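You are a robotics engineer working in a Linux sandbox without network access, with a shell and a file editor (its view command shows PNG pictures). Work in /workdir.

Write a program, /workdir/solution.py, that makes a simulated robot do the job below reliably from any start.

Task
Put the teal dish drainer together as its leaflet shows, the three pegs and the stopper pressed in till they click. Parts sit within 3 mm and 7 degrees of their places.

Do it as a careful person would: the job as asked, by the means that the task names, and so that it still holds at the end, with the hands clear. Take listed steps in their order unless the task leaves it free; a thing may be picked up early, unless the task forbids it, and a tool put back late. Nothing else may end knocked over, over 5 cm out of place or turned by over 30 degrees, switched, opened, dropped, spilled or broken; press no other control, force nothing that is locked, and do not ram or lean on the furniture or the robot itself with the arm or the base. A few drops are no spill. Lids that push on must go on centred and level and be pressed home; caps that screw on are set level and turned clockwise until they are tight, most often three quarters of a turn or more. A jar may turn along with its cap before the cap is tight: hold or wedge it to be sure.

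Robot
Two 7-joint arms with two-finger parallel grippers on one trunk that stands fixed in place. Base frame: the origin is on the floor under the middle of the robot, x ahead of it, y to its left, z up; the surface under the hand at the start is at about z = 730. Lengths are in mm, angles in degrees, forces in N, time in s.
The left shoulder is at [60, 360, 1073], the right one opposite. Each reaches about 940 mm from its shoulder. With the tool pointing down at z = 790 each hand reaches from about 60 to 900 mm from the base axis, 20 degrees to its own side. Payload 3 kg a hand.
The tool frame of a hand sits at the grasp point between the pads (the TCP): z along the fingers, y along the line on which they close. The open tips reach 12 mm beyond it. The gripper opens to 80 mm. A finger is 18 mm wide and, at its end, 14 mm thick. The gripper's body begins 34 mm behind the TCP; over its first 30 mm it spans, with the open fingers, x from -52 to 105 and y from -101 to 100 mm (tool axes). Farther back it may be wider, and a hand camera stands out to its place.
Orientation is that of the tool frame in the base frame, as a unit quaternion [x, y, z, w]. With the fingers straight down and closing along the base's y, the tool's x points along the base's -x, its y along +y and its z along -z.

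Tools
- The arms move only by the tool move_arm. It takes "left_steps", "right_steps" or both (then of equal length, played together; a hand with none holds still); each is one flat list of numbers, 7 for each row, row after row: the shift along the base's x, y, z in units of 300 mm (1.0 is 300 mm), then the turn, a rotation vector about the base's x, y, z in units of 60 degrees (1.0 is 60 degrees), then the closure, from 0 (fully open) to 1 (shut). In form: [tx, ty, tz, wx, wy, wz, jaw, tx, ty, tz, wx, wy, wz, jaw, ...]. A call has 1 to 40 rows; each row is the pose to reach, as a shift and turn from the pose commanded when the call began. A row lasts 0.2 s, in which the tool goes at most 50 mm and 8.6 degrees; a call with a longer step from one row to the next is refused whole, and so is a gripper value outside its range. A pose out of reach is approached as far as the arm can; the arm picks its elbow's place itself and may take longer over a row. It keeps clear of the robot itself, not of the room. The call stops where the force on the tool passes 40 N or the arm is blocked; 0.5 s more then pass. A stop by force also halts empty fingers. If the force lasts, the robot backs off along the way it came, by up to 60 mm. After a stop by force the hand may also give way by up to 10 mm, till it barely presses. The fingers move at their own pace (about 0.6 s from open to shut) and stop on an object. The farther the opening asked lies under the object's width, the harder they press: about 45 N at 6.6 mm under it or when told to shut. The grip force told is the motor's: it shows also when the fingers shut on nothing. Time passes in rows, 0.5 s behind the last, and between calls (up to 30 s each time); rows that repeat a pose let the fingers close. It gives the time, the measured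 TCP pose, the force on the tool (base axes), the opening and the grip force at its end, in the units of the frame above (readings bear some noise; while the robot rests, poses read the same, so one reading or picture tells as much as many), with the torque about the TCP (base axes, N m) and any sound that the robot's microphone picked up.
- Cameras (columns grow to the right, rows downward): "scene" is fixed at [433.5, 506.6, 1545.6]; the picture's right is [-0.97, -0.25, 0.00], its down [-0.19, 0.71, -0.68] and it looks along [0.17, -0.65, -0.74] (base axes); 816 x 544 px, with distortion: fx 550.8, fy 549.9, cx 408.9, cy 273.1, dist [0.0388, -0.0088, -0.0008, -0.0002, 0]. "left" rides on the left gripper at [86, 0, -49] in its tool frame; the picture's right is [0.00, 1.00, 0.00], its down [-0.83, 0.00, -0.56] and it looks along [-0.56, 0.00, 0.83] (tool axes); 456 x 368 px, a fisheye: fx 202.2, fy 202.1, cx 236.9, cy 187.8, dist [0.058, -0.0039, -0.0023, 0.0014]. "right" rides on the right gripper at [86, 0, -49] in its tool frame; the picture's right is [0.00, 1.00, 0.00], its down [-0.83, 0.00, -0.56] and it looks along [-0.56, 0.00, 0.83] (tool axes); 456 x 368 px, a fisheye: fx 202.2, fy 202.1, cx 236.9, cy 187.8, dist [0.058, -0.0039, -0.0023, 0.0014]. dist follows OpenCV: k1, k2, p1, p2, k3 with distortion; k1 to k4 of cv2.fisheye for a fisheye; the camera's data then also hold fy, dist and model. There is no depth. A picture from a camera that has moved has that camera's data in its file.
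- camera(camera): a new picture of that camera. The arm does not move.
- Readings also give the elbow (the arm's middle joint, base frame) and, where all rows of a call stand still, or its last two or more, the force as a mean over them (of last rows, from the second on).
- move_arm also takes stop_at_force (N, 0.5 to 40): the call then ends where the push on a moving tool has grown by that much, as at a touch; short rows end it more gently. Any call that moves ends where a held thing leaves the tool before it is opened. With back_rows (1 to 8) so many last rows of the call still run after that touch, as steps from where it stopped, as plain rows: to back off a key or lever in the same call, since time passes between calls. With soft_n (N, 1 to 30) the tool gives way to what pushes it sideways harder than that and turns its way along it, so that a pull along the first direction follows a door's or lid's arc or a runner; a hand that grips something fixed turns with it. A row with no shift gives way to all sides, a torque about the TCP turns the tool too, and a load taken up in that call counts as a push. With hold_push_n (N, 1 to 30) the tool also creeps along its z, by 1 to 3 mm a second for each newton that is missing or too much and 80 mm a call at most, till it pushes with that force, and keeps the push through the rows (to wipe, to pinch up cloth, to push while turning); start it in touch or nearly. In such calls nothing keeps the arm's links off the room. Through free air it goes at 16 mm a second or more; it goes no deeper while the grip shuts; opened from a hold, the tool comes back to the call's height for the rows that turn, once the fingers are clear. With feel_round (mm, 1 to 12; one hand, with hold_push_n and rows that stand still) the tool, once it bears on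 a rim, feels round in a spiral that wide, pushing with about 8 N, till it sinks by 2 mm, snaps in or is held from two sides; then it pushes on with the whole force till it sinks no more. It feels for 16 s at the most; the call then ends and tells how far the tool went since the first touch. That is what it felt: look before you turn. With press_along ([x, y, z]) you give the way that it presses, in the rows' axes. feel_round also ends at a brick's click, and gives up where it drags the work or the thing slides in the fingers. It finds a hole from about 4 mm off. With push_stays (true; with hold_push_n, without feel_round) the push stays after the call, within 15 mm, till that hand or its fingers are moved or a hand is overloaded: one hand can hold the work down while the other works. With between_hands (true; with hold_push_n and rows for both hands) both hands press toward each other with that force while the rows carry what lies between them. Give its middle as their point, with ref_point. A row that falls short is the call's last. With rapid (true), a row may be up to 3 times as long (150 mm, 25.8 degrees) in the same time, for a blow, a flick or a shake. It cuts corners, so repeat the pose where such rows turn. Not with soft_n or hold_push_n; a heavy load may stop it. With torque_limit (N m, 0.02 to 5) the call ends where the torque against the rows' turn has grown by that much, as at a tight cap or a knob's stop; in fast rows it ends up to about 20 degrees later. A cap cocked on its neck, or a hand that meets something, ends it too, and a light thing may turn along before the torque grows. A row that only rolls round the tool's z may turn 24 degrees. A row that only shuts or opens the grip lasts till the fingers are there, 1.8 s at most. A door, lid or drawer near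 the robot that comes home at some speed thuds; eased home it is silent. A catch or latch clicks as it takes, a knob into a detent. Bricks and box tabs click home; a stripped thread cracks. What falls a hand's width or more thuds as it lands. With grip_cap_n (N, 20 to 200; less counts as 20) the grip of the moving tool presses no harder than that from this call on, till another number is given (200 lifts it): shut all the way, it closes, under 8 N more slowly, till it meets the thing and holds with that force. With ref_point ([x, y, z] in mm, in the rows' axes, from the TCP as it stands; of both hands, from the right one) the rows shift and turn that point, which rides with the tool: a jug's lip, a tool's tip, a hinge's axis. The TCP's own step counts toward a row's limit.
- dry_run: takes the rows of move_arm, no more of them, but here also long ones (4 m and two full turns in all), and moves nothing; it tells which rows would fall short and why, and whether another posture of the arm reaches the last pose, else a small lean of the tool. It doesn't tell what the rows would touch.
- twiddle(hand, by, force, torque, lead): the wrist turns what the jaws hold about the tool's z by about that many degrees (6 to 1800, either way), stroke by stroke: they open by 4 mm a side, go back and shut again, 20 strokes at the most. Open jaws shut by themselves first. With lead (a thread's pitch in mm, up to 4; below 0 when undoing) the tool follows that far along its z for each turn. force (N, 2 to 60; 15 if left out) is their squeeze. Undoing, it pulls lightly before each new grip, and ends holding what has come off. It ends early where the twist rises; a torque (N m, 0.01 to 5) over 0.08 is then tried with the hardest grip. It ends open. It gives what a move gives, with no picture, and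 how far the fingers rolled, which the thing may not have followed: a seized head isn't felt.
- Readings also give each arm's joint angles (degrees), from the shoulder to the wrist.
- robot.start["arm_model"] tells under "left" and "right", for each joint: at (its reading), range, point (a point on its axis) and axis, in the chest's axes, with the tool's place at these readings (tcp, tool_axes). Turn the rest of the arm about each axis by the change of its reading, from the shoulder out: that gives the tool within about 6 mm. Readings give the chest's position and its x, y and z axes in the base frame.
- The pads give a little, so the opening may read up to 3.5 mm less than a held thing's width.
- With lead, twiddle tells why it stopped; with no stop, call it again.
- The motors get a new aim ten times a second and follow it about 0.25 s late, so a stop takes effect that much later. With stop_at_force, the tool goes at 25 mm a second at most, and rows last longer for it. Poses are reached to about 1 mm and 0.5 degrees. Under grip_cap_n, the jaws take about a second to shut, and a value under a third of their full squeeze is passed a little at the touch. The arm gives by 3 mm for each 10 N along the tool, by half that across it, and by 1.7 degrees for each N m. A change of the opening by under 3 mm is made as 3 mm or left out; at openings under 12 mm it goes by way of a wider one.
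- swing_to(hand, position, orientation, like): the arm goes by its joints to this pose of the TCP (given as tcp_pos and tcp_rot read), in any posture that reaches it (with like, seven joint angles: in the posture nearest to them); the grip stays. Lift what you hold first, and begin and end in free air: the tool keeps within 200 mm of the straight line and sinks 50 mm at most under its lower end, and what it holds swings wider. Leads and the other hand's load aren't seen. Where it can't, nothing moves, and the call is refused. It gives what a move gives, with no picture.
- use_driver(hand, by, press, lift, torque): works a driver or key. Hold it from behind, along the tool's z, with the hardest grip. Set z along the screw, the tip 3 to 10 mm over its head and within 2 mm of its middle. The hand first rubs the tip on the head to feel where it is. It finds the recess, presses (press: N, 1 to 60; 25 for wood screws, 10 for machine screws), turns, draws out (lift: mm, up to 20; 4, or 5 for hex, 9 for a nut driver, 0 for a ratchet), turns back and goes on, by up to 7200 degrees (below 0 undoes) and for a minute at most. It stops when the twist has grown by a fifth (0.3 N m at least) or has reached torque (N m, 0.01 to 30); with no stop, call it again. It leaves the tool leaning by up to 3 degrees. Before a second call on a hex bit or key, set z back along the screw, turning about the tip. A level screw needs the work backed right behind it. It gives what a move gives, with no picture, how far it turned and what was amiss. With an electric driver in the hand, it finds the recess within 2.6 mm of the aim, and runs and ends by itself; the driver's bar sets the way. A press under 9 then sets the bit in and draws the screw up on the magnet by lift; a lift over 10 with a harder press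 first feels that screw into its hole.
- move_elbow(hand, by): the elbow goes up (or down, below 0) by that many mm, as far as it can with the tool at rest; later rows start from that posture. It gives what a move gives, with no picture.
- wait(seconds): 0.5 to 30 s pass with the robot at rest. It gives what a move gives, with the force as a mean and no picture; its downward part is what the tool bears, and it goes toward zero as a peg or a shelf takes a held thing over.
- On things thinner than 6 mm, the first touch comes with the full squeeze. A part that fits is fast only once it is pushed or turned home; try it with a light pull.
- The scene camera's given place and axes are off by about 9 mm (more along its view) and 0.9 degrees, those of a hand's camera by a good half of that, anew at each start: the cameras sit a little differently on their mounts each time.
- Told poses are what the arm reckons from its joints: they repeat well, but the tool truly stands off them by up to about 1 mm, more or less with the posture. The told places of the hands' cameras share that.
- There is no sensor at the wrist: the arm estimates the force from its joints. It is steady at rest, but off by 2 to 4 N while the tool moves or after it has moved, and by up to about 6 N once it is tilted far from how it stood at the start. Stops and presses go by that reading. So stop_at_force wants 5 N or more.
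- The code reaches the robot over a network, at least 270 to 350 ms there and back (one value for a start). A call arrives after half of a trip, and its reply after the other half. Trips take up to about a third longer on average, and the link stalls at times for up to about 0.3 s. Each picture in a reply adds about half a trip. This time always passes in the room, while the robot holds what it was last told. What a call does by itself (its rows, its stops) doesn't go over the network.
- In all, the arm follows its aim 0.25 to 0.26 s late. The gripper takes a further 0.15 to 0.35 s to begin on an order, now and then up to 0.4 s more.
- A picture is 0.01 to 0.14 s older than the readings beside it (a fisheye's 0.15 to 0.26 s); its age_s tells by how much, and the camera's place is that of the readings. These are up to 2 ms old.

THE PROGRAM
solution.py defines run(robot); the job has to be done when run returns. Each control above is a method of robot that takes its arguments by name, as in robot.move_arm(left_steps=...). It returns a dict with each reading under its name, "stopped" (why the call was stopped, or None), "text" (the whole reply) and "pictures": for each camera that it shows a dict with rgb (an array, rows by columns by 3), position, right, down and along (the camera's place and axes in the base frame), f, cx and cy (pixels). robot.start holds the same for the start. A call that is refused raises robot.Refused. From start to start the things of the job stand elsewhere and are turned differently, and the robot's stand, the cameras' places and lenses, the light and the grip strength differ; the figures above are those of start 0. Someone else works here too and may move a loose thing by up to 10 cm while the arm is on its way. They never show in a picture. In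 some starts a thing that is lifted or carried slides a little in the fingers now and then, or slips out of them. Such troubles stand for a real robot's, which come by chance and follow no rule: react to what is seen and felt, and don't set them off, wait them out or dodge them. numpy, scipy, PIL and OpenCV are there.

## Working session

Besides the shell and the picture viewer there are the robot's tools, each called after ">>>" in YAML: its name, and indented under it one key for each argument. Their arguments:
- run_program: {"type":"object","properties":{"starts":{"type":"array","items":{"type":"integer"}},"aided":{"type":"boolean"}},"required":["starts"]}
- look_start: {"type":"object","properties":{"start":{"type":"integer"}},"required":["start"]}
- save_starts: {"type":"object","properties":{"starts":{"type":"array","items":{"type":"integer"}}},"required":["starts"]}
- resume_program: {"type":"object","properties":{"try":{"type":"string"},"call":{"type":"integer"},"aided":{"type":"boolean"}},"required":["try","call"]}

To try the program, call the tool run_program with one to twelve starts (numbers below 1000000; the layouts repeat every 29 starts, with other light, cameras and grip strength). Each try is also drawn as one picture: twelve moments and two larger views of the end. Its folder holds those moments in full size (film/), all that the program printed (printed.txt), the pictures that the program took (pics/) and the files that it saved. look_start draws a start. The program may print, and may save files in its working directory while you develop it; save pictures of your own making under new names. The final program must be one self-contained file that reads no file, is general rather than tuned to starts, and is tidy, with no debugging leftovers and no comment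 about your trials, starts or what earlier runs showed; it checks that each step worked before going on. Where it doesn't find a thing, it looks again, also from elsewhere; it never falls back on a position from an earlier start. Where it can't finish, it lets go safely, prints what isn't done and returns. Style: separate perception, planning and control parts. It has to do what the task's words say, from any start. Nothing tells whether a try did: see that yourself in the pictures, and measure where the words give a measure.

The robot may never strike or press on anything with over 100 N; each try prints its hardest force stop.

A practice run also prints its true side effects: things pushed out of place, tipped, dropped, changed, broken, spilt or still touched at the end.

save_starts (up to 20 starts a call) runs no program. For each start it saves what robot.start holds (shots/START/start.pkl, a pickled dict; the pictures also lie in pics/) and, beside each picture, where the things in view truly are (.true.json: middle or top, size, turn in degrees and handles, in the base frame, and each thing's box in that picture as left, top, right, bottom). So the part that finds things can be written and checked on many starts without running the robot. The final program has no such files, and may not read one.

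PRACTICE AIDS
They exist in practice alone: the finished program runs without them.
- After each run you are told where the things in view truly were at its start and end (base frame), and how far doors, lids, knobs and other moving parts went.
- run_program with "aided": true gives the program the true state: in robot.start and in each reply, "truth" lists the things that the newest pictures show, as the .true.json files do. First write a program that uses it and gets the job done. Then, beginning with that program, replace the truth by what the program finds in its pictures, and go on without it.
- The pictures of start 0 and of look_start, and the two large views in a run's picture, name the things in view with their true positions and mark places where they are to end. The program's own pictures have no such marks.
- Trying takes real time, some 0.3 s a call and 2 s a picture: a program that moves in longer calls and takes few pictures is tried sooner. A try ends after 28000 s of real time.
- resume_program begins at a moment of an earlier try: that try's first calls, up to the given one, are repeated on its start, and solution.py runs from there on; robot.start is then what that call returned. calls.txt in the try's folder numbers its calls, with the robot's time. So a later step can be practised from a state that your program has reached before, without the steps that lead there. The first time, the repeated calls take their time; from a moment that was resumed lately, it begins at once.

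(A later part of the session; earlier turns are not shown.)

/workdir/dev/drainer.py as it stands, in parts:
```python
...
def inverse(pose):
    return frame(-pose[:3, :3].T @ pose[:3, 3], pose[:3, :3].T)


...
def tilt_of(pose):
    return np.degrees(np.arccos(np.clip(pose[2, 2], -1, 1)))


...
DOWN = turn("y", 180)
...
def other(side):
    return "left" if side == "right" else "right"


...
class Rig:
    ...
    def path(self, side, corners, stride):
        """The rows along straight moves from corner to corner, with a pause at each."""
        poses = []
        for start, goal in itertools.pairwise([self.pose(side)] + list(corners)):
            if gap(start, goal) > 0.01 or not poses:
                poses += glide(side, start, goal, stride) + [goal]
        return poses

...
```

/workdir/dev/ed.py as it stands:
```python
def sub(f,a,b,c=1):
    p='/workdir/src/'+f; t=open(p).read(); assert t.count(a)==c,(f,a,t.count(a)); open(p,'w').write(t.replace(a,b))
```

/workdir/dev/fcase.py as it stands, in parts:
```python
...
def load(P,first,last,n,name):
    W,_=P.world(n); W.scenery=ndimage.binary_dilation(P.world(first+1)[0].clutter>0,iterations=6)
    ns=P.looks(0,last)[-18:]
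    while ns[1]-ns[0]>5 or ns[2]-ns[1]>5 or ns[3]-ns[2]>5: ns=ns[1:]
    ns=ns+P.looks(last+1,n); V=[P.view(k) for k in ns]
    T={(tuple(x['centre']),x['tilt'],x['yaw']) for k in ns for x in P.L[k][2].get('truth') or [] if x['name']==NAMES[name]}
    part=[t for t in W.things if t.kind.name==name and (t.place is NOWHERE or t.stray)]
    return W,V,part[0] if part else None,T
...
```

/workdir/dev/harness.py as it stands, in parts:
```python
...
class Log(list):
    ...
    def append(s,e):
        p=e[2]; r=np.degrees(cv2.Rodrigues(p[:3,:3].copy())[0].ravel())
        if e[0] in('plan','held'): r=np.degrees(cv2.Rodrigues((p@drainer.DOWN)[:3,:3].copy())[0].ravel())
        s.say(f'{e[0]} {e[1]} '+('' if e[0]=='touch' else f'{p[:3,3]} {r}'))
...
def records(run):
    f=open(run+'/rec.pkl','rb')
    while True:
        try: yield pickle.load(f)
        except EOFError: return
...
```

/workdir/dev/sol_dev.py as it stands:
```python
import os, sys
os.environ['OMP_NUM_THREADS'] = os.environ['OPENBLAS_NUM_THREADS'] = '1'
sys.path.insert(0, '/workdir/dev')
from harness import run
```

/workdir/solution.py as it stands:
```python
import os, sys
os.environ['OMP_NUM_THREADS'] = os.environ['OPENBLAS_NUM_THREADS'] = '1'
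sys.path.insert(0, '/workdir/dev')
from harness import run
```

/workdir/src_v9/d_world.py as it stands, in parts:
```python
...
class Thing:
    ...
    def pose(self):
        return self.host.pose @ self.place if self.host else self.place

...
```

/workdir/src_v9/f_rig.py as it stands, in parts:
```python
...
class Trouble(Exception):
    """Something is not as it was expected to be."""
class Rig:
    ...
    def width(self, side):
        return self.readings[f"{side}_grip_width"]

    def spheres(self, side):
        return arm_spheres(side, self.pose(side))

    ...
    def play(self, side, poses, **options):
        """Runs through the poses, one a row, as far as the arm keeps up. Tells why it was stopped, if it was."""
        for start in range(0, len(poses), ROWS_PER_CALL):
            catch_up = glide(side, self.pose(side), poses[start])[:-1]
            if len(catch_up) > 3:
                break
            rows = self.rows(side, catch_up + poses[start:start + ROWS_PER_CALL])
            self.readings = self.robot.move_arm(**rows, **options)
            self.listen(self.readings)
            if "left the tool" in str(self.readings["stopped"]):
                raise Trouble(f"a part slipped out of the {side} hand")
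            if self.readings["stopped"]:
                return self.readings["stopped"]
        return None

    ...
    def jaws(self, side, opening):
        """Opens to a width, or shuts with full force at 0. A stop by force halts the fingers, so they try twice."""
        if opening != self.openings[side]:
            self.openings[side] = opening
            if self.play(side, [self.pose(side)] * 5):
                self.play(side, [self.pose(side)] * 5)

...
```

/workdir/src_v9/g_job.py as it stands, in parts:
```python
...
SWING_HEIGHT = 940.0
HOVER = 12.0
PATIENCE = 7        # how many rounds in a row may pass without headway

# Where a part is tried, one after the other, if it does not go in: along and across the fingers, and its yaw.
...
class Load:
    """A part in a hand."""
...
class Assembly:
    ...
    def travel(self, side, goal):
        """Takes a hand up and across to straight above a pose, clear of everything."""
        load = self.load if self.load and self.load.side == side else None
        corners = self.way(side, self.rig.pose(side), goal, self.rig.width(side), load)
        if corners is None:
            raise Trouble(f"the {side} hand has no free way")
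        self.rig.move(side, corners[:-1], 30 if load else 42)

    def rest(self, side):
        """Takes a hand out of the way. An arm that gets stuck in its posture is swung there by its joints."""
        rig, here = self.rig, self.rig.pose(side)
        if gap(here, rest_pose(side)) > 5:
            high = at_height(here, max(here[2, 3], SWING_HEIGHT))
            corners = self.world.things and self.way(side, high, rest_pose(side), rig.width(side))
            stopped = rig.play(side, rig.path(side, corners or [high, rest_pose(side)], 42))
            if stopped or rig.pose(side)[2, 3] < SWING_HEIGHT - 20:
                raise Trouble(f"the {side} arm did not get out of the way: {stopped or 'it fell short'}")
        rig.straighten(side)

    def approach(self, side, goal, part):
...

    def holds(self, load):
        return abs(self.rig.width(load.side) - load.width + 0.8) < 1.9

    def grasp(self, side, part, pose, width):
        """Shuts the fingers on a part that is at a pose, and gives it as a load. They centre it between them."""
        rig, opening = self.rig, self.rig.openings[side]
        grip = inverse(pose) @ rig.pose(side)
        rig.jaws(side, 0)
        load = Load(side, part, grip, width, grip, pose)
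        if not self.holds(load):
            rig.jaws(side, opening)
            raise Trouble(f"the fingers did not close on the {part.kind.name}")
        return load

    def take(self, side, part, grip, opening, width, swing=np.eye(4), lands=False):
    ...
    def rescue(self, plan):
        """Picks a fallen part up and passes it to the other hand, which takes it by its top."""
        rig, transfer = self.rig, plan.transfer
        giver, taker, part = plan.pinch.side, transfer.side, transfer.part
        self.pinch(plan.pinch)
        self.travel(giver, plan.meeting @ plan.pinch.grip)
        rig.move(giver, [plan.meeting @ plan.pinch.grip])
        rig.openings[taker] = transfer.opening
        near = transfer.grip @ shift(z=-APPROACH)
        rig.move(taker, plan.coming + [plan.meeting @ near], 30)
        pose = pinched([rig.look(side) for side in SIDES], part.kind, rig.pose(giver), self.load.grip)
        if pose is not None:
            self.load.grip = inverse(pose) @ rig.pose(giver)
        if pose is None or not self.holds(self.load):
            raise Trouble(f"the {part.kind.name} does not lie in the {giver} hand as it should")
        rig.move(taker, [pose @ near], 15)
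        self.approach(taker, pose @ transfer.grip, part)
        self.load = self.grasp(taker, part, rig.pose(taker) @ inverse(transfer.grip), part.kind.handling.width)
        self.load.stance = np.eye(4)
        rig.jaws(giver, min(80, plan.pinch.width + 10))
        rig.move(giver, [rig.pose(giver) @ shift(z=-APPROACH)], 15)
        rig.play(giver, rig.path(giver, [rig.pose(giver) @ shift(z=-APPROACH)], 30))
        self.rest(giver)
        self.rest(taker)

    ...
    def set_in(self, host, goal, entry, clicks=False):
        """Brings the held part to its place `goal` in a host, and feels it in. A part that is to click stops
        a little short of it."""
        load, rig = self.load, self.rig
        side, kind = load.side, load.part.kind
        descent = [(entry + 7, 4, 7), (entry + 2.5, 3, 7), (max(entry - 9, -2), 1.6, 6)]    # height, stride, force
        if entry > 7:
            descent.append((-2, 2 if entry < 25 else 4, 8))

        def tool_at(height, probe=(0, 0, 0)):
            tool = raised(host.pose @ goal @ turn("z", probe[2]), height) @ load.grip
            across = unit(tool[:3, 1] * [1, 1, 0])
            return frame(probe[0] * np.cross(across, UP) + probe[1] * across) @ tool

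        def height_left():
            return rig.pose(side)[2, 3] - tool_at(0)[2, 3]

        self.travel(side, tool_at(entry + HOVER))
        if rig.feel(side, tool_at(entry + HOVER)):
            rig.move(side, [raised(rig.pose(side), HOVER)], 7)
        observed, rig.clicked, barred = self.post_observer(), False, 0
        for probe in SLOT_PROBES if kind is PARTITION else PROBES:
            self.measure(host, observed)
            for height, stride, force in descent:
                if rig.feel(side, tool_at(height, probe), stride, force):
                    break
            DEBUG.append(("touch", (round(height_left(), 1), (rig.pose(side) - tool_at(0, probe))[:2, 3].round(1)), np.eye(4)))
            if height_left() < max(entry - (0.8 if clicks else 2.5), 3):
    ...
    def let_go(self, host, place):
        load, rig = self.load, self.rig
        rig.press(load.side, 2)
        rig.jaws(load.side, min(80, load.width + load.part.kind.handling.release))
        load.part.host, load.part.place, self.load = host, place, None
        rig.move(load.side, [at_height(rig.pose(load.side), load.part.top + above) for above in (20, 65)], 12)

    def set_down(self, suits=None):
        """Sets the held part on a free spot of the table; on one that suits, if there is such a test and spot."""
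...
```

```bash
cd /workdir && export OMP_NUM_THREADS=1 && cat > dev/t_widths.py <<'EOF'
import sys,glob,collections; from harness import *
rows=collections.defaultdict(list)
for run in sorted(glob.glob('runs/0[23]*_start*')):
    if not glob.glob(run+'/rec.pkl') or int(run[5:8])<22: continue
    cur={}
    try:
      for i,(n,k,o) in enumerate(records(run)):
        if n!='move_arm' or isinstance(o,str): continue
        for h in('left','right'):
            if h+'_steps' not in k: continue
            jaw=k[h+'_steps'][-1]; w=o[h+'_grip_width']
            if jaw>.999: cur.setdefault(h,[]).append((i,w,o[h+'_tcp_pos'][2],o[h+'_finger_force']))
            elif h in cur:
                L=cur.pop(h); W=np.array([x[1] for x in L])
                if W.max()>1:
                    W2=W[W>.7]
                    rows[round(np.median(W2)/2)*2].append((W2[0],W2.min(),W2.max(),L[0][3]))
                    if W2.max()-W2.min()>.6 or (W[-1]>.7 and L[-1][2]>870): print(run[5:],L[0][0],h,W,'z',L[-1][2])
    except Exception as e: print(run,e)
for k,v in sorted(rows.items()):
    v=np.array(v); print(k,len(v),'first',np.percentile(v[:,0],[0,5,50,95,100]),'min',v[:,1].min(),'max',v[:,2].max(),'F',v[:,3].min(),v[:,3].max())
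EOF
time ./py dev/t_widths.py 2>&1 | cut -c1-230
```

```text
022_start102 50 right [21.6 21.6 21.6 22.4 22.6 22.6 22.6 22.6 22.6 22.6 22.6] z 759.2
022_start124 51 right [21.8 21.8 21.8 22.6 22.6 22.6 22.6 22.6 22.6 22.6] z 758.2
022_start127 53 right [21.6 21.6 21.6 21.6 21.6 22.4 22.4 22.4 22.4 22.4] z 751.0
022_start127 120 right [21.8 21.8 21.8 22.4 22.6 22.6 22.6 22.6 22.6 22.6] z 762.6
022_start130 52 right [21.7 21.7 21.7 22.4 22.8 22.8 22.8 22.8 22.8 22.8] z 758.3
022_start136 50 right [21.4 21.4 21.4 22.3 22.6 22.6 22.6 22.6 22.6 22.4] z 760.0
022_start144 53 right [21.8 21.8 21.8 22.4 22.8 22.8 22.8 22.8 22.8 22.8] z 760.6
022_start144 229 left [5.4 4.8 4.8 4.8 4.8 4.8 4.8 4.8 4.8 4.8] z 830.6
022_start148 47 right [21.8 21.8 21.8 22.4 22.7 22.7 22.7 22.7 22.7 22.7] z 757.7
022_start151 97 right [21.4 21.4 21.4 22.2 22.2 22.2 22.2 22.2 22.2 22.2 22.2 22.2 22.2 22.2 22.2 22.2 22.2 22.2 22.2 22.2 22.2 22.2 22.2 22.2 22.2 22.2 22.2 22.2 22.2 22.2 22.2 22.2 22.2 22.2 22.2 22.2 22.2 22.2 22.2
 22.2 22.2 22.2 22.2 22.2 22.2 22.2 22.2 22.2 22.2 22.2 22.2 22.2 22.2 22.2 22.2 22.2 22.2 22.2 22.2 22.2 22.2 22.2 22.2 22.2 22.2 22.2 22.2 22.2 22.2 22.2 22.2 22.2 22.2 22.2 22.2 22.2 22.2 22.2
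 22.2 22.2 22.2 22.2 22.2 22.2] z 755.1
023_start116 49 right [21.8 21.8 21.8 21.8] z 880.8
023_start116 102 right [21.4 21.4 21.8 22.4 22.8 22.8 22.8 22.8 22.8 22.8 22.8] z 760.3
023_start116 206 left [5.4 5.4 5.4 5.4] z 925.4
023_start116 311 right [4.4 4.4 4.4 4.4] z 1010.1
023_start117 49 right [21.7 21.7 21.7 22.4 22.6 22.6 22.6 22.6 22.6 22.6 22.6] z 758.9
023_start117 89 left [19.8 19.8 19.8 19.8] z 876.1
023_start120 49 right [21.7 21.7 21.7 21.7 22.6 22.7 22.7 22.7 22.7 22.7 22.7] z 758.9
023_start120 178 left [5.5 5.5 5.5 5.5] z 925.5
023_start120 234 left [4.6 4.6 4.6 4.6 4.6] z 1009.2
023_start120 481 right [2.5 2.5 2.5 2.5] z 931.9
023_start120 578 right [48.8 48.8 48.8 48.8] z 1025.3
023_start121 54 left [21.8 21.8 21.8 21.8] z 880.9
023_start125 331 left [5.5 5.5 5.5 5.5] z 926.3
023_start132 47 right [21.5 21.5 21.5 22.3 22.6 22.6 22.6 22.6 22.6 22.6 22.6] z 757.8
023_start132 388 right [13.3 13.3 13.3 13.3] z 923.9
023_start134 49 right [21.7 21.7 21.7 22.4 22.6 22.6 22.6 22.6 22.8 22.8] z 756.9
023_start134 194 left [5.5 5.5 5.5] z 925.4
023_start134 250 left [4.7 4.7 4.7 4.7] z 1009.3
023_start134 418 right [44.6 44.6 24.3  0. ] z 1050.0
023_start138 49 right [21.4 21.4 21.4 22.3 22.4 22.4 22.4 22.4 22.4 22.4] z 758.4
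023_start138 281 right [13.1 13.1 13.1] z 923.9
023_start151 47 right [21.4 21.4 21.4 22.2 22.2 22.2 22.2 22.2 22.2 22.2 22.2] z 763.3
024_start150 51 left [21.7 21.7 21.7] z 881.6
024_start154 99 right [21.7 21.7 21.7 21.7] z 883.7
024_start154 268 left [5.7 5.7 5.7] z 925.2
024_start154 322 left [4.6 4.6 4.6 4.6 4.6 4.6] z 1027.9
024_start161 47 right [21.4 21.4 21.4 22.3 22.5 22.5 22.5 22.5 22.5 22.5 22.5] z 758.4
024_start161 549 right [2.3 2.3 2.3] z 932.5
024_start163 49 right [21.8 21.8 21.8 22.6 22.8 22.8 22.8 22.8 22.8 22.8 22.8] z 757.4
024_start163 298 right [13.3 13.3 13.3 13.3] z 923.6
024_start163 844 right [12.7 12.7 12.7 12.7 12.7] z 1037.2
024_start167 53 right [21.6 21.6 21.6 22.4 22.7 22.7 22.7 22.7 22.7 22.7 22.7] z 758.6
024_start167 209 left [5.7 5.7 5.7 5.7] z 924.6
024_start167 318 left [4.6 4.6 4.6 4.6 4.6] z 1005.8
024_start167 490 right [44.8 44.8 44.8 44.8] z 889.3
024_start167 546 right [44.6 44.6 44.6 44.6] z 1006.2
024_start168 49 right [22.1 22.1 22.1 22.1] z 881.4
024_start168 104 right [22.1 22.1 22.1 22.7 23.  23.  23.  23.  23.  23. ] z 757.4
024_start168 446 right [2.5 2.5 2.5 2.5] z 931.9
024_start168 570 left [49. 49. 49. 49. 49.] z 1036.2
024_start169 132 right [22.  22.7 22.7 22.7 22.7 22.7 22.7 22.7 22.7 22.7] z 756.2
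024_start169 196 left [19.8 19.8 19.8 19.8] z 875.3
024_start169 465 right [13.3 13.3 13.3] z 924.8
024_start171 53 right [22.  22.  22.  22.4 22.8 22.8 22.8 22.8 22.8 22.8] z 760.3
024_start171 154 left [5.7 5.7 5.7] z 925.3
024_start171 234 left [4.6 4.6 4.6 4.6] z 1004.4
024_start172 51 right [21.8 21.8 21.8] z 881.0
024_start172 106 right [21.4 21.4 21.4 22.1 22.1 22.1 22.1 22.1 22.1 22.1] z 761.3
024_start172 458 right [44.9 44.9 44.9 44.9] z 890.4
025_start176 51 right [21.7 21.7 21.7 22.4 22.8 22.8 22.8 22.8 22.8 22.8 22.8] z 759.0
025_start179 54 left [21.8 21.8 21.8 22.7 22.7 22.7 22.7 22.7 22.7 22.7 22.7 22.7 22.7 22.7 22.7 22.7 22.7 22.7 22.7 22.7 22.7] z 758.1
025_start181 48 right [21.4 21.4 21.4 22.2 22.6 22.6 22.6 22.6 22.6 22.6 22.6] z 759.2
025_start183 49 right [21.6 21.6 21.6 22.4 22.6 22.6 22.6 22.6 22.6 22.6] z 757.7
025_start184 51 right [21.6 21.6 21.6 22.4 22.7 22.7 22.7 22.7 22.7 22.7] z 758.8
025_start192 51 right [21.7 21.7 21.6 22.4 22.5 22.5 22.5 22.5 22.7 22.7] z 758.5
025_start195 51 right [22.  22.  22.  22.7 22.7 22.7 22.7 22.7 22.7 22.7] z 759.7
025_start198 51 right [21.8 21.8 21.8 22.4 22.8 22.8 22.8 22.8 22.8 22.8 22.8] z 759.4
025_start199 51 right [21.8 21.8 21.8 21.8 22.6 22.6 22.6 22.6 22.6 22.6 22.6] z 760.5
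027_start215 53 right [21.7 21.7 21.7 21.7 22.4 22.4 22.4 22.4 22.4 22.4 22.4] z 760.4
027_start215 405 right [13.3 13.3 12.5 12.5 12.5 12.5 12.5 12.5 12.5 12.5] z 830.6
027_start217 51 right [21.9 21.9 21.9 22.7 22.7 22.7 22.7 22.7 22.7 22.7] z 757.0
027_start220 54 right [21.6 21.6 21.6 22.3 22.7 22.7 22.7 22.7 22.7 22.7 22.7] z 758.0
027_start233 51 right [21.8 21.8 21.8 21.8] z 881.7
027_start233 106 right [21.8 21.8 21.8 22.4 22.8 22.8 22.8 22.8 22.8 22.8] z 758.6
027_start233 353 right [13.3 13.3 13.3] z 924.1
027_start233 482 right [12.9 12.9 12.9 12.9] z 1035.2
027_start233 621 right [57.8 57.8 40.1  0. ] z 1050.2
027_start233 745 left [57.8 57.8  5.4  0.   0. ] z 1049.8
027_start233 864 left [57.8 57.8 57.8 57.8 57.8] z 1021.6
027_start236 49 right [21.7 21.7 21.7 21.7] z 881.3
027_start240 54 right [21.7 21.7 21.7 22.  22.4 22.4 22.4 22.4 22.4 22.4] z 757.5
027_start240 80 right [19.8 19.8 19.8] z 877.6
027_start240 155 left [17.9 17.9 17.9 17.9 17.9 17.9] z 1016.9
027_start240 508 right [2.3 2.3 2.3 2.3] z 931.8
027_start245 55 right [21.8 21.8 21.8 22.4 22.8 22.8 22.8 22.8 22.8 22.8] z 757.2
027_start245 324 right [13.3 13.3 13.3 13.3] z 923.3
027_start245 455 left [12.6 12.6 12.6 12.6 12.6] z 1036.1
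027_start245 551 right [45.4 45.4 45.4 45.4] z 890.4
027_start248 49 right [21.8 21.8 21.8 22.4 22.7 22.7 22.7 22.7 22.7 22.7 22.7] z 758.6
027_start248 205 left [5.6 5.6 5.6 5.6] z 925.9
027_start254 53 right [21.6 21.6 21.6 22.4 22.5 22.5 22.5 22.5 22.5 22.7 22.7] z 758.1
027_start254 338 right [13.3 13.3 13.3 13.3] z 926.4
027_start254 671 right [12.7 12.7 12.7 12.7 12.7] z 1026.2
027_start254 770 right [2.5 2.5 2.5] z 931.8
027_start254 1074 left [2.5 2.5 2.5 2.5] z 1012.7
028_start304 51 right [21.3 21.3 21.3 21.3] z 880.8
028_start304 303 left [21.7 21.7 21.7 21.7 21.7] z 1009.0
028_start304 314 right [22.  21.7 22.4 22.8 22.8 22.8 22.8 22.8 22.8 22.8] z 756.6
028_start305 48 right [21.8 21.8 21.8 21.8] z 881.4
028_start306 49 right [21.7 21.7 21.7 21.7] z 881.0
028_start306 161 left [22.  22.  22.  22.4 22.8 22.8 22.8 22.8 22.8 22.8 22.8] z 759.7
028_start307 155 right [21.5 21.5 21.5 22.4 22.4 22.4 22.4 22.4 22.4 22.4] z 760.3
029_start310 408 right [13.2 13.2 13.2] z 894.0
029_start310 542 right [13.2 12.7 12.4 12.4 12.4 12.4 12.4 12.4 12.4 12.4 12.4] z 831.4
029_start312 386 right [10.6 10.6] z 1050.3
029_start312 493 right [12.5 12.5 12.5 12.5 12.5] z 1022.6
029_start312 562 right [45.4 45.4 45.4] z 890.4
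029_start312 664 right [2.6 2.6 2.6] z 931.9
029_start313 693 left [57.7 57.7 57.7 57.7] z 1023.8
029_start313 742 right [2.6 2.6 2.6] z 901.5
029_start313 914 right [57.7 57.7 57.7 57.7 57.7] z 1000.0
029_start314 114 left [5.3 5.6 5.6] z 925.0
029_start314 331 left [4.3 4.3 4.3 4.3] z 1009.0
029_start314 466 right [13.3 13.3 13.3 13.3] z 923.2
029_start314 593 right [12.7 12.7 12.7 12.7 12.7] z 1045.9
029_start314 716 right [57.7 57.7 57.7 57.7] z 929.0
029_start315 137 left [5.6 5.6 5.6 5.6] z 925.8
029_start315 249 left [4.4 4.4 4.4 4.4 4.4] z 986.9
029_start316 53 left [19.6 19.6 19.6] z 875.7
029_start317 165 left [5.3 5.3 5.3 5.3] z 925.0
029_start317 426 right [13.3 13.3 13.3 13.3] z 924.3
029_start318 116 left [5.4 5.4 5.4] z 895.5
029_start318 282 left [5.4 5.4 5.4] z 926.2
029_start318 399 left [4.6 4.6 4.6 4.6 4.6] z 1009.3
029_start318 468 right [13.2 13.2 13.2] z 924.0
029_start318 1067 right [2.4 2.4 2.4] z 932.4
030_start305 48 right [21.8 21.8 21.8 21.8] z 880.4
030_start305 203 right [29.8] z 1002.2
030_start305 325 left [30.] z 1001.1
030_start305 424 right [29.5] z 1002.2
030_start305 589 right [29.8] z 1001.6
030_start305 756 right [30.2] z 1003.1
030_start305 853 right [29.8] z 1000.6
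030_start310 411 right [13.2 13.2 13.2] z 894.5
030_start310 595 right [44.8 44.8 24.3  0. ] z 1050.1
030_start310 724 left [44.6 44.6 44.6 44.6 44.6] z 1014.8
030_start310 1035 left [48.6 48.6 48.6 48.6] z 1035.6
030_start311 292 left [5.6 5.6 5.6] z 925.5
030_start311 580 right [4.4 4.4 4.4 4.4] z 1009.6
030_start311 676 right [13.2 13.2 13.2] z 923.4
030_start311 813 right [9.  8.8 8.8 8.8 8.8] z 1004.9
030_start312 398 right [10.9 10.9] z 1051.0
030_start313 92 left [19.6 19.6 19.6] z 876.3
030_start313 499 right [2.6 2.6 2.6] z 902.1
030_start315 137 left [5.6 5.6 5.6 5.6] z 925.8
030_start316 53 left [19.6 19.6 19.6] z 876.5
030_start316 212 left [5.6 4.5 4.5 4.5 4.5 4.5 4.5 4.5 4.5 4.5] z 829.0
030_start316 560 right [2.4 2.4 2.4 2.4 2.4] z 917.9
030_start317 165 left [5.3 5.3 5.3 5.3] z 925.7
030_start317 379 left [4.6 4.6 4.6 4.6] z 1009.8
030_start317 527 right [13.3 13.3 13.3 13.3] z 923.6
030_start317 1200 right [12.9 12.9 12.9 12.9] z 1022.4
030_start317 1278 right [57.  23.6  0. ] z 1050.3
030_start318 116 left [5.4 5.4 5.4] z 894.5
030_start318 270 left [5.4 5.4 5.4] z 925.9
030_start318 377 left [4.6 4.6 4.6 4.6] z 1010.0
030_start318 447 right [13.2 13.2 13.2] z 923.9
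030_start318 673 right [8.9 8.9 8.9 8.9 8.9] z 1004.7
030_start318 819 right [2.4 2.4 2.4] z 931.1
034_start300 76 right [2.5 2.5 2.5 2.5] z 932.1
034_start300 174 right [48.8 48.8 48.8 48.8] z 1036.2
034_start301 51 right [44.9 44.9 44.9 44.9] z 890.3
034_start301 148 left [45.1 45.1 45.1 45.1] z 1007.4
034_start301 187 right [57.8 57.8 57.8] z 914.0
034_start302 53 right [19.6 19.6 19.6 19.6] z 876.5
034_start305 48 right [21.8 21.8 21.8 21.8] z 880.3
034_start305 262 right [21.8 21.8 21.8 21.8 21.8] z 999.8
034_start305 359 right [21.8 21.8 21.8 21.8 21.8] z 1000.6
034_start305 370 left [22.5 21.8 21.8  0.   0. ] z 1049.8
034_start305 541 right [21.5 21.5 21.5 21.5] z 1012.4
034_start305 551 left [21.8 21.8 21.8 22.5 22.8 22.8 22.8 22.8 22.8 22.8] z 758.6
034_start312 80 right [10.6 10.6] z 1049.7
034_start312 149 right [12.2 12.2 12.2 12.2 12.2] z 1013.4
034_start315 137 left [5.6 5.6 5.6 5.6] z 925.5
034_start315 369 left [4.4 4.4 4.4 4.4 4.4] z 1011.1
034_start316 77 right [2.4 2.4 2.4 2.4 2.4] z 918.0
034_start317 51 right [13.3 13.3 13.3 13.3] z 923.7
034_start317 175 left [12.5 12.5 12.5 12.5] z 1017.7
034_start317 245 right [13.3 13.3 13.3 13.3] z 923.9
034_start317 359 right [12.5 12.5 12.5 12.5] z 1012.0
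034_start318 77 right [2.4 2.4 2.4] z 931.8
034_start318 346 right [49.1 49.1 49.1 49.1] z 1020.8
035_start320 49 right [21.7 21.7 21.7 22.4 22.7 22.7 22.7 22.7 22.7 22.7 22.7] z 759.0
035_start321 49 right [21.5 21.8 21.8 22.5 22.8 22.8 22.8 22.8 22.8 22.8] z 757.8
035_start322 49 right [21.6 21.6 21.6 21.6 22.5 22.5 22.5 22.5 22.5 22.5 22.5] z 758.4
035_start322 520 right [48.9 48.9 48.9 48.9] z 1020.9
035_start323 49 right [21.9 21.9 21.9 21.9 22.6 22.6 22.6 22.6 22.6 22.6 22.6] z 759.0
035_start324 51 left [21.8 21.8 21.8 22.3 22.6 22.6 22.6 22.6 22.6 22.6 22.6] z 758.5
035_start325 47 right [21.8 21.8 21.8 22.6 22.8 22.8 22.8 22.8 22.8 22.8 22.8] z 762.0
035_start326 50 right [21.3 21.3 21.3 22.1 22.4 22.4 22.4 22.4 22.4 22.7 22.7] z 758.6
035_start326 291 left [4.2 4.2 4.2 4.2 4.2] z 1008.4
035_start327 54 right [21.6 21.6 21.6 22.2 22.4 22.4 22.4 22.4 22.4 22.4 22.4] z 757.3
035_start327 359 right [45.1 43.3 43.3 43.3 43.3 43.3] z 1049.6
035_start328 96 right [21.6 21.6 21.6 22.4 22.6 22.6 22.6 22.6 22.6 22.6 22.6] z 758.4
2 71 first [1.6 2.3 2.5 2.7 2.7] min 1.6 max 2.7 F 27.0 45.3
4 16 first [4.2 4.3 4.6 5.5 5.6] min 4.2 max 5.6 F 27.8 43.5
6 361 first [5.2 5.3 5.5 5.7 5.8] min 4.9 max 5.8 F 26.8 45.7
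8 3 first [8.8 8.8 8.9 9.  9. ] min 8.8 max 9.0 F 1.4 36.0
10 3 first [10.6 10.6 10.6 10.9 10.9] min 10.6 max 10.9 F 34.6 35.3
12 46 first [12.2 12.5 12.8 13.3 13.3] min 12.2 max 13.3 F 27.7 45.3
14 177 first [13.1 13.1 13.3 13.3 14.6] min 13.1 max 14.6 F 26.7 45.4
16 1 first [16.8 16.8 16.8 16.8 16.8] min 16.8 max 16.8 F 39.2 39.2
18 1 first [17.9 17.9 17.9 17.9 17.9] min 17.9 max 17.9 F 43.9 43.9
20 156 first [19.4 19.5 19.7 19.9 20. ] min 19.4 max 20.0 F 26.7 45.3
22 92 first [21.3 21.4 21.8 22.3 23.2] min 21.3 max 23.2 F 26.9 45.3
24 3 first [22.1 22.2 23.2 23.2 23.2] min 22.1 max 23.2 F 27.4 41.2
26 3 first [25.5 25.5 25.8 26.4 26.5] min 25.5 max 26.5 F 0.9 35.3
30 6 first [29.5 29.6 29.8 30.1 30.2] min 29.5 max 30.2 F 34.6 35.6
40 1 first [57. 57. 57. 57. 57.] min 23.6 max 57.0 F 34.8 34.8
44 36 first [44.  44.  44.7 45.  45.2] min 24.3 max 45.2 F 27.3 44.9
46 28 first [45.1 45.1 45.2 45.6 45.6] min 45.1 max 45.6 F 28.0 45.0
48 10 first [48.6 48.6 48.8 49.  49. ] min 48.6 max 49.0 F 26.7 45.2
50 2 first [49.1 49.1 49.1 49.1 49.1] min 48.9 max 49.1 F 35.5 35.8
58 68 first [57.3 57.5 57.7 57.8 57.8] min 5.4 max 57.8 F 26.6 45.4
68 1 first [67. 67. 67. 67. 67.] min 67.0 max 67.0 F 31.2 31.2
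70 1 first [70.4 70.4 70.4 70.4 70.4] min 70.4 max 70.4 F 33.4 33.4
real	0m3.864s
user	0m1.721s
sys	0m2.004s
```

```bash
cd /workdir && export OMP_NUM_THREADS=1 && cat > /tmp/e1.py <<'EOF'
from ed import sub
sub('g_job.py','''    def holds(self, load):
        return abs(self.rig.width(load.side) - load.width + 0.8) < 1.9

''','')
sub('g_job.py','''        load = Load(side, part, grip, width, grip, pose)
        if not self.holds(load):
            rig.jaws(side, opening)
            raise Trouble(f"the fingers did not close on the {part.kind.name}")
        return load
''','''        if not (rig.holds(side) and width - PAD_GIVE < rig.width(side) < width + 1.1):
            rig.jaws(side, opening)
            raise Trouble(f"the fingers did not close on the {part.kind.name}")
        return Load(side, part, grip, width, grip, pose)
''')
sub('g_job.py','''HOVER = 12.0
''','''HOVER = 12.0
PAD_GIVE = 3.05     # how much less than a part's width the opening may read in a good grip
''')
sub('g_job.py','if pose is None or not self.holds(self.load):','if pose is None or not rig.holds(giver):')
sub('g_job.py','''        if not self.holds(load):
            raise Trouble(f"the {load.part.kind.name} slipped out of the fingers")''','''        if not rig.holds(load.side):
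            raise Trouble(f"the {load.part.kind.name} slipped out of the fingers")''')
sub('g_job.py','''        load = self.load
        if load and not self.holds(load):
            load.part.last_seen, self.load = self.rig.pose(load.side) @ inverse(load.grip), None
        if not self.load:
            return
        self.rest(other(load.side))
        self.rest(load.side)
        if load.part.home and tilt_of(load.grip @ DOWN) < 45:
            block, place = load.part.home
            try:
                self.set_in(block, place, block.kind.height - place[2, 3])
                return self.let_go(block, place)
            except Trouble as trouble:
                print(f"The {load.part.kind.name} does not go back: {trouble}.")
                self.rest(other(load.side))
        self.set_down()
''','''        load, rig = self.load, self.rig
        if load and rig.holds(load.side):
            self.rest(other(load.side))
            self.rest(load.side)
            if load.part.home and tilt_of(load.grip @ DOWN) < 45:
                block, place = load.part.home
                try:
                    self.set_in(block, place, block.kind.height - place[2, 3])
                    return self.let_go(block, place)
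                except Trouble as trouble:
                    print(f"The {load.part.kind.name} does not go back: {trouble}.")
                    self.rest(other(load.side))
        if load and rig.holds(load.side):
            self.set_down()
        elif load:
            load.part.last_seen, self.load = rig.pose(load.side) @ inverse(load.grip), None
''')
sub('f_rig.py','''    def spheres(self, side):''','''    def holds(self, side):
        """Tells whether there is anything between the shut fingers."""
        return self.openings[side] == 0 and self.width(side) > 1

    def spheres(self, side):''')
sub('f_rig.py','''            if "left the tool" in str(self.readings["stopped"]):
                raise''','''            if "left the tool" in str(self.readings["stopped"]):
                self.readings = self.robot.wait(seconds=1)      # for the empty fingers to meet
                raise''')
EOF
./py /tmp/e1.py && grep -n "holds" src/*.py; python3 build.py; grep -n "def held\b\|def held(" -A32 src/d_world.py; grep -n "def held_pose" -B2 -A40 src/*.py
```

```text
src/c_vision.py:112:    """One shape in one view. Its pose is `place`, in the frame `carrier` if a hand holds it."""
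src/e_plan.py:171:    to the goal; None if there is none. `load` holds the points of a carried part, in the tool frame."""
src/e_plan.py:550:    `holder`, holds it. The best come first."""
src/f_rig.py:33:    def holds(self, side):
src/g_job.py:145:        if not (rig.holds(side) and width - PAD_GIVE < rig.width(side) < width + 1.1):
src/g_job.py:179:        if pose is None or not rig.holds(giver):
src/g_job.py:225:        if not rig.holds(load.side):
src/g_job.py:292:        """Puts what a hand still holds back into its block, or else on the table."""
src/g_job.py:294:        if load and rig.holds(load.side):
src/g_job.py:305:        if load and rig.holds(load.side):
528:    def held(self, part, grip, tool, views):
529-        """Finds how a part sits between the fingers: close to the grip that it was taken with, or sunk
530-        straight down, or slid along their faces and turned. Gives its sightings, placed in the tool's frame."""
531-        shape, others = part.kind.shape.at(inverse(grip)), self.bodies()
532-        depths = np.arange(-2, part.kind.height + FINGERTIP - grip[2, 3] - 1)
533-        sinking = np.outer(-depths, np.append(tool[2, :3], np.zeros(3)))
534-        sliding = (sinking[::2, None] + changes(x=(12, 7), ry=(18, 9))).reshape(-1, 6)
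535-        found = []
536-        for doubt, deltas, shifts, turns in ((0, np.zeros((1, 6)), (0.7, 0.3, 0.3), 0.5),
537-                                             (0.04, sinking, (0.7, 0.3, 2), 0.5),
538-                                             (0.07, sliding, (4, 0.3, 4), (0.5, 4, 0.5))):
539-            place = Estimate(np.eye(4), shifts, turns)
540-            sightings = [Sighting(view, shape, place, others, tool, 0.7) for view in views]
541-            search(sightings, deltas)
542-            place.moved[:] = 0
543-            found.append((fit(sightings, (4, 3, 2, 1.5)) - doubt, sightings))
544-            DEBUG.append(("dheld", round(found[-1][0] + doubt, 2), place.pose))
545-        borne, sightings = max(found, key=lambda pair: pair[0])
546-        return sightings if borne > 0.3 else []
547-
548-    def register(self, host, part, grip, tool, views):
549-        """Fits a held part and the host that it is to go into together, as the first view, from the holding
550-        hand, has them. The other arm's reckoning may differ a little. Gives the tool's pose in the part's frame."""
551-        root, held = host.root, self.held(part, grip, tool, views)
552-        in_hand = held[0].place if held else Estimate(np.eye(4))
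553-        blockers = [(part.kind.shape, tool @ in_hand.pose @ inverse(grip))]
554-        for view in views[1:]:
555-            view.slack = Estimate(np.eye(4), 1.0, 0.15)
556-        shape, place = self.whole(root, root.pose), Estimate(root.pose, (2, 2, 0.6), (0.12, 0.12, 1))
557-        fit(held + [Sighting(view, shape, place, self.besides(root) + blockers) for view in views])
558-        root.place = on_table(place.pose)
559-        if host is not root:
560-            inner = Estimate(level_under(host.place, host.seat[2, 3]), (1.5, 1.5, 0), (0, 0, 2))
```

```bash
cd /workdir && cp dev/sol_dev.py solution.py && cat dev/drops.txt && python3 -c "
import sys; sys.path.insert(0,'dev'); import drainer; print('ok')"
```

```text
{}
ok
```

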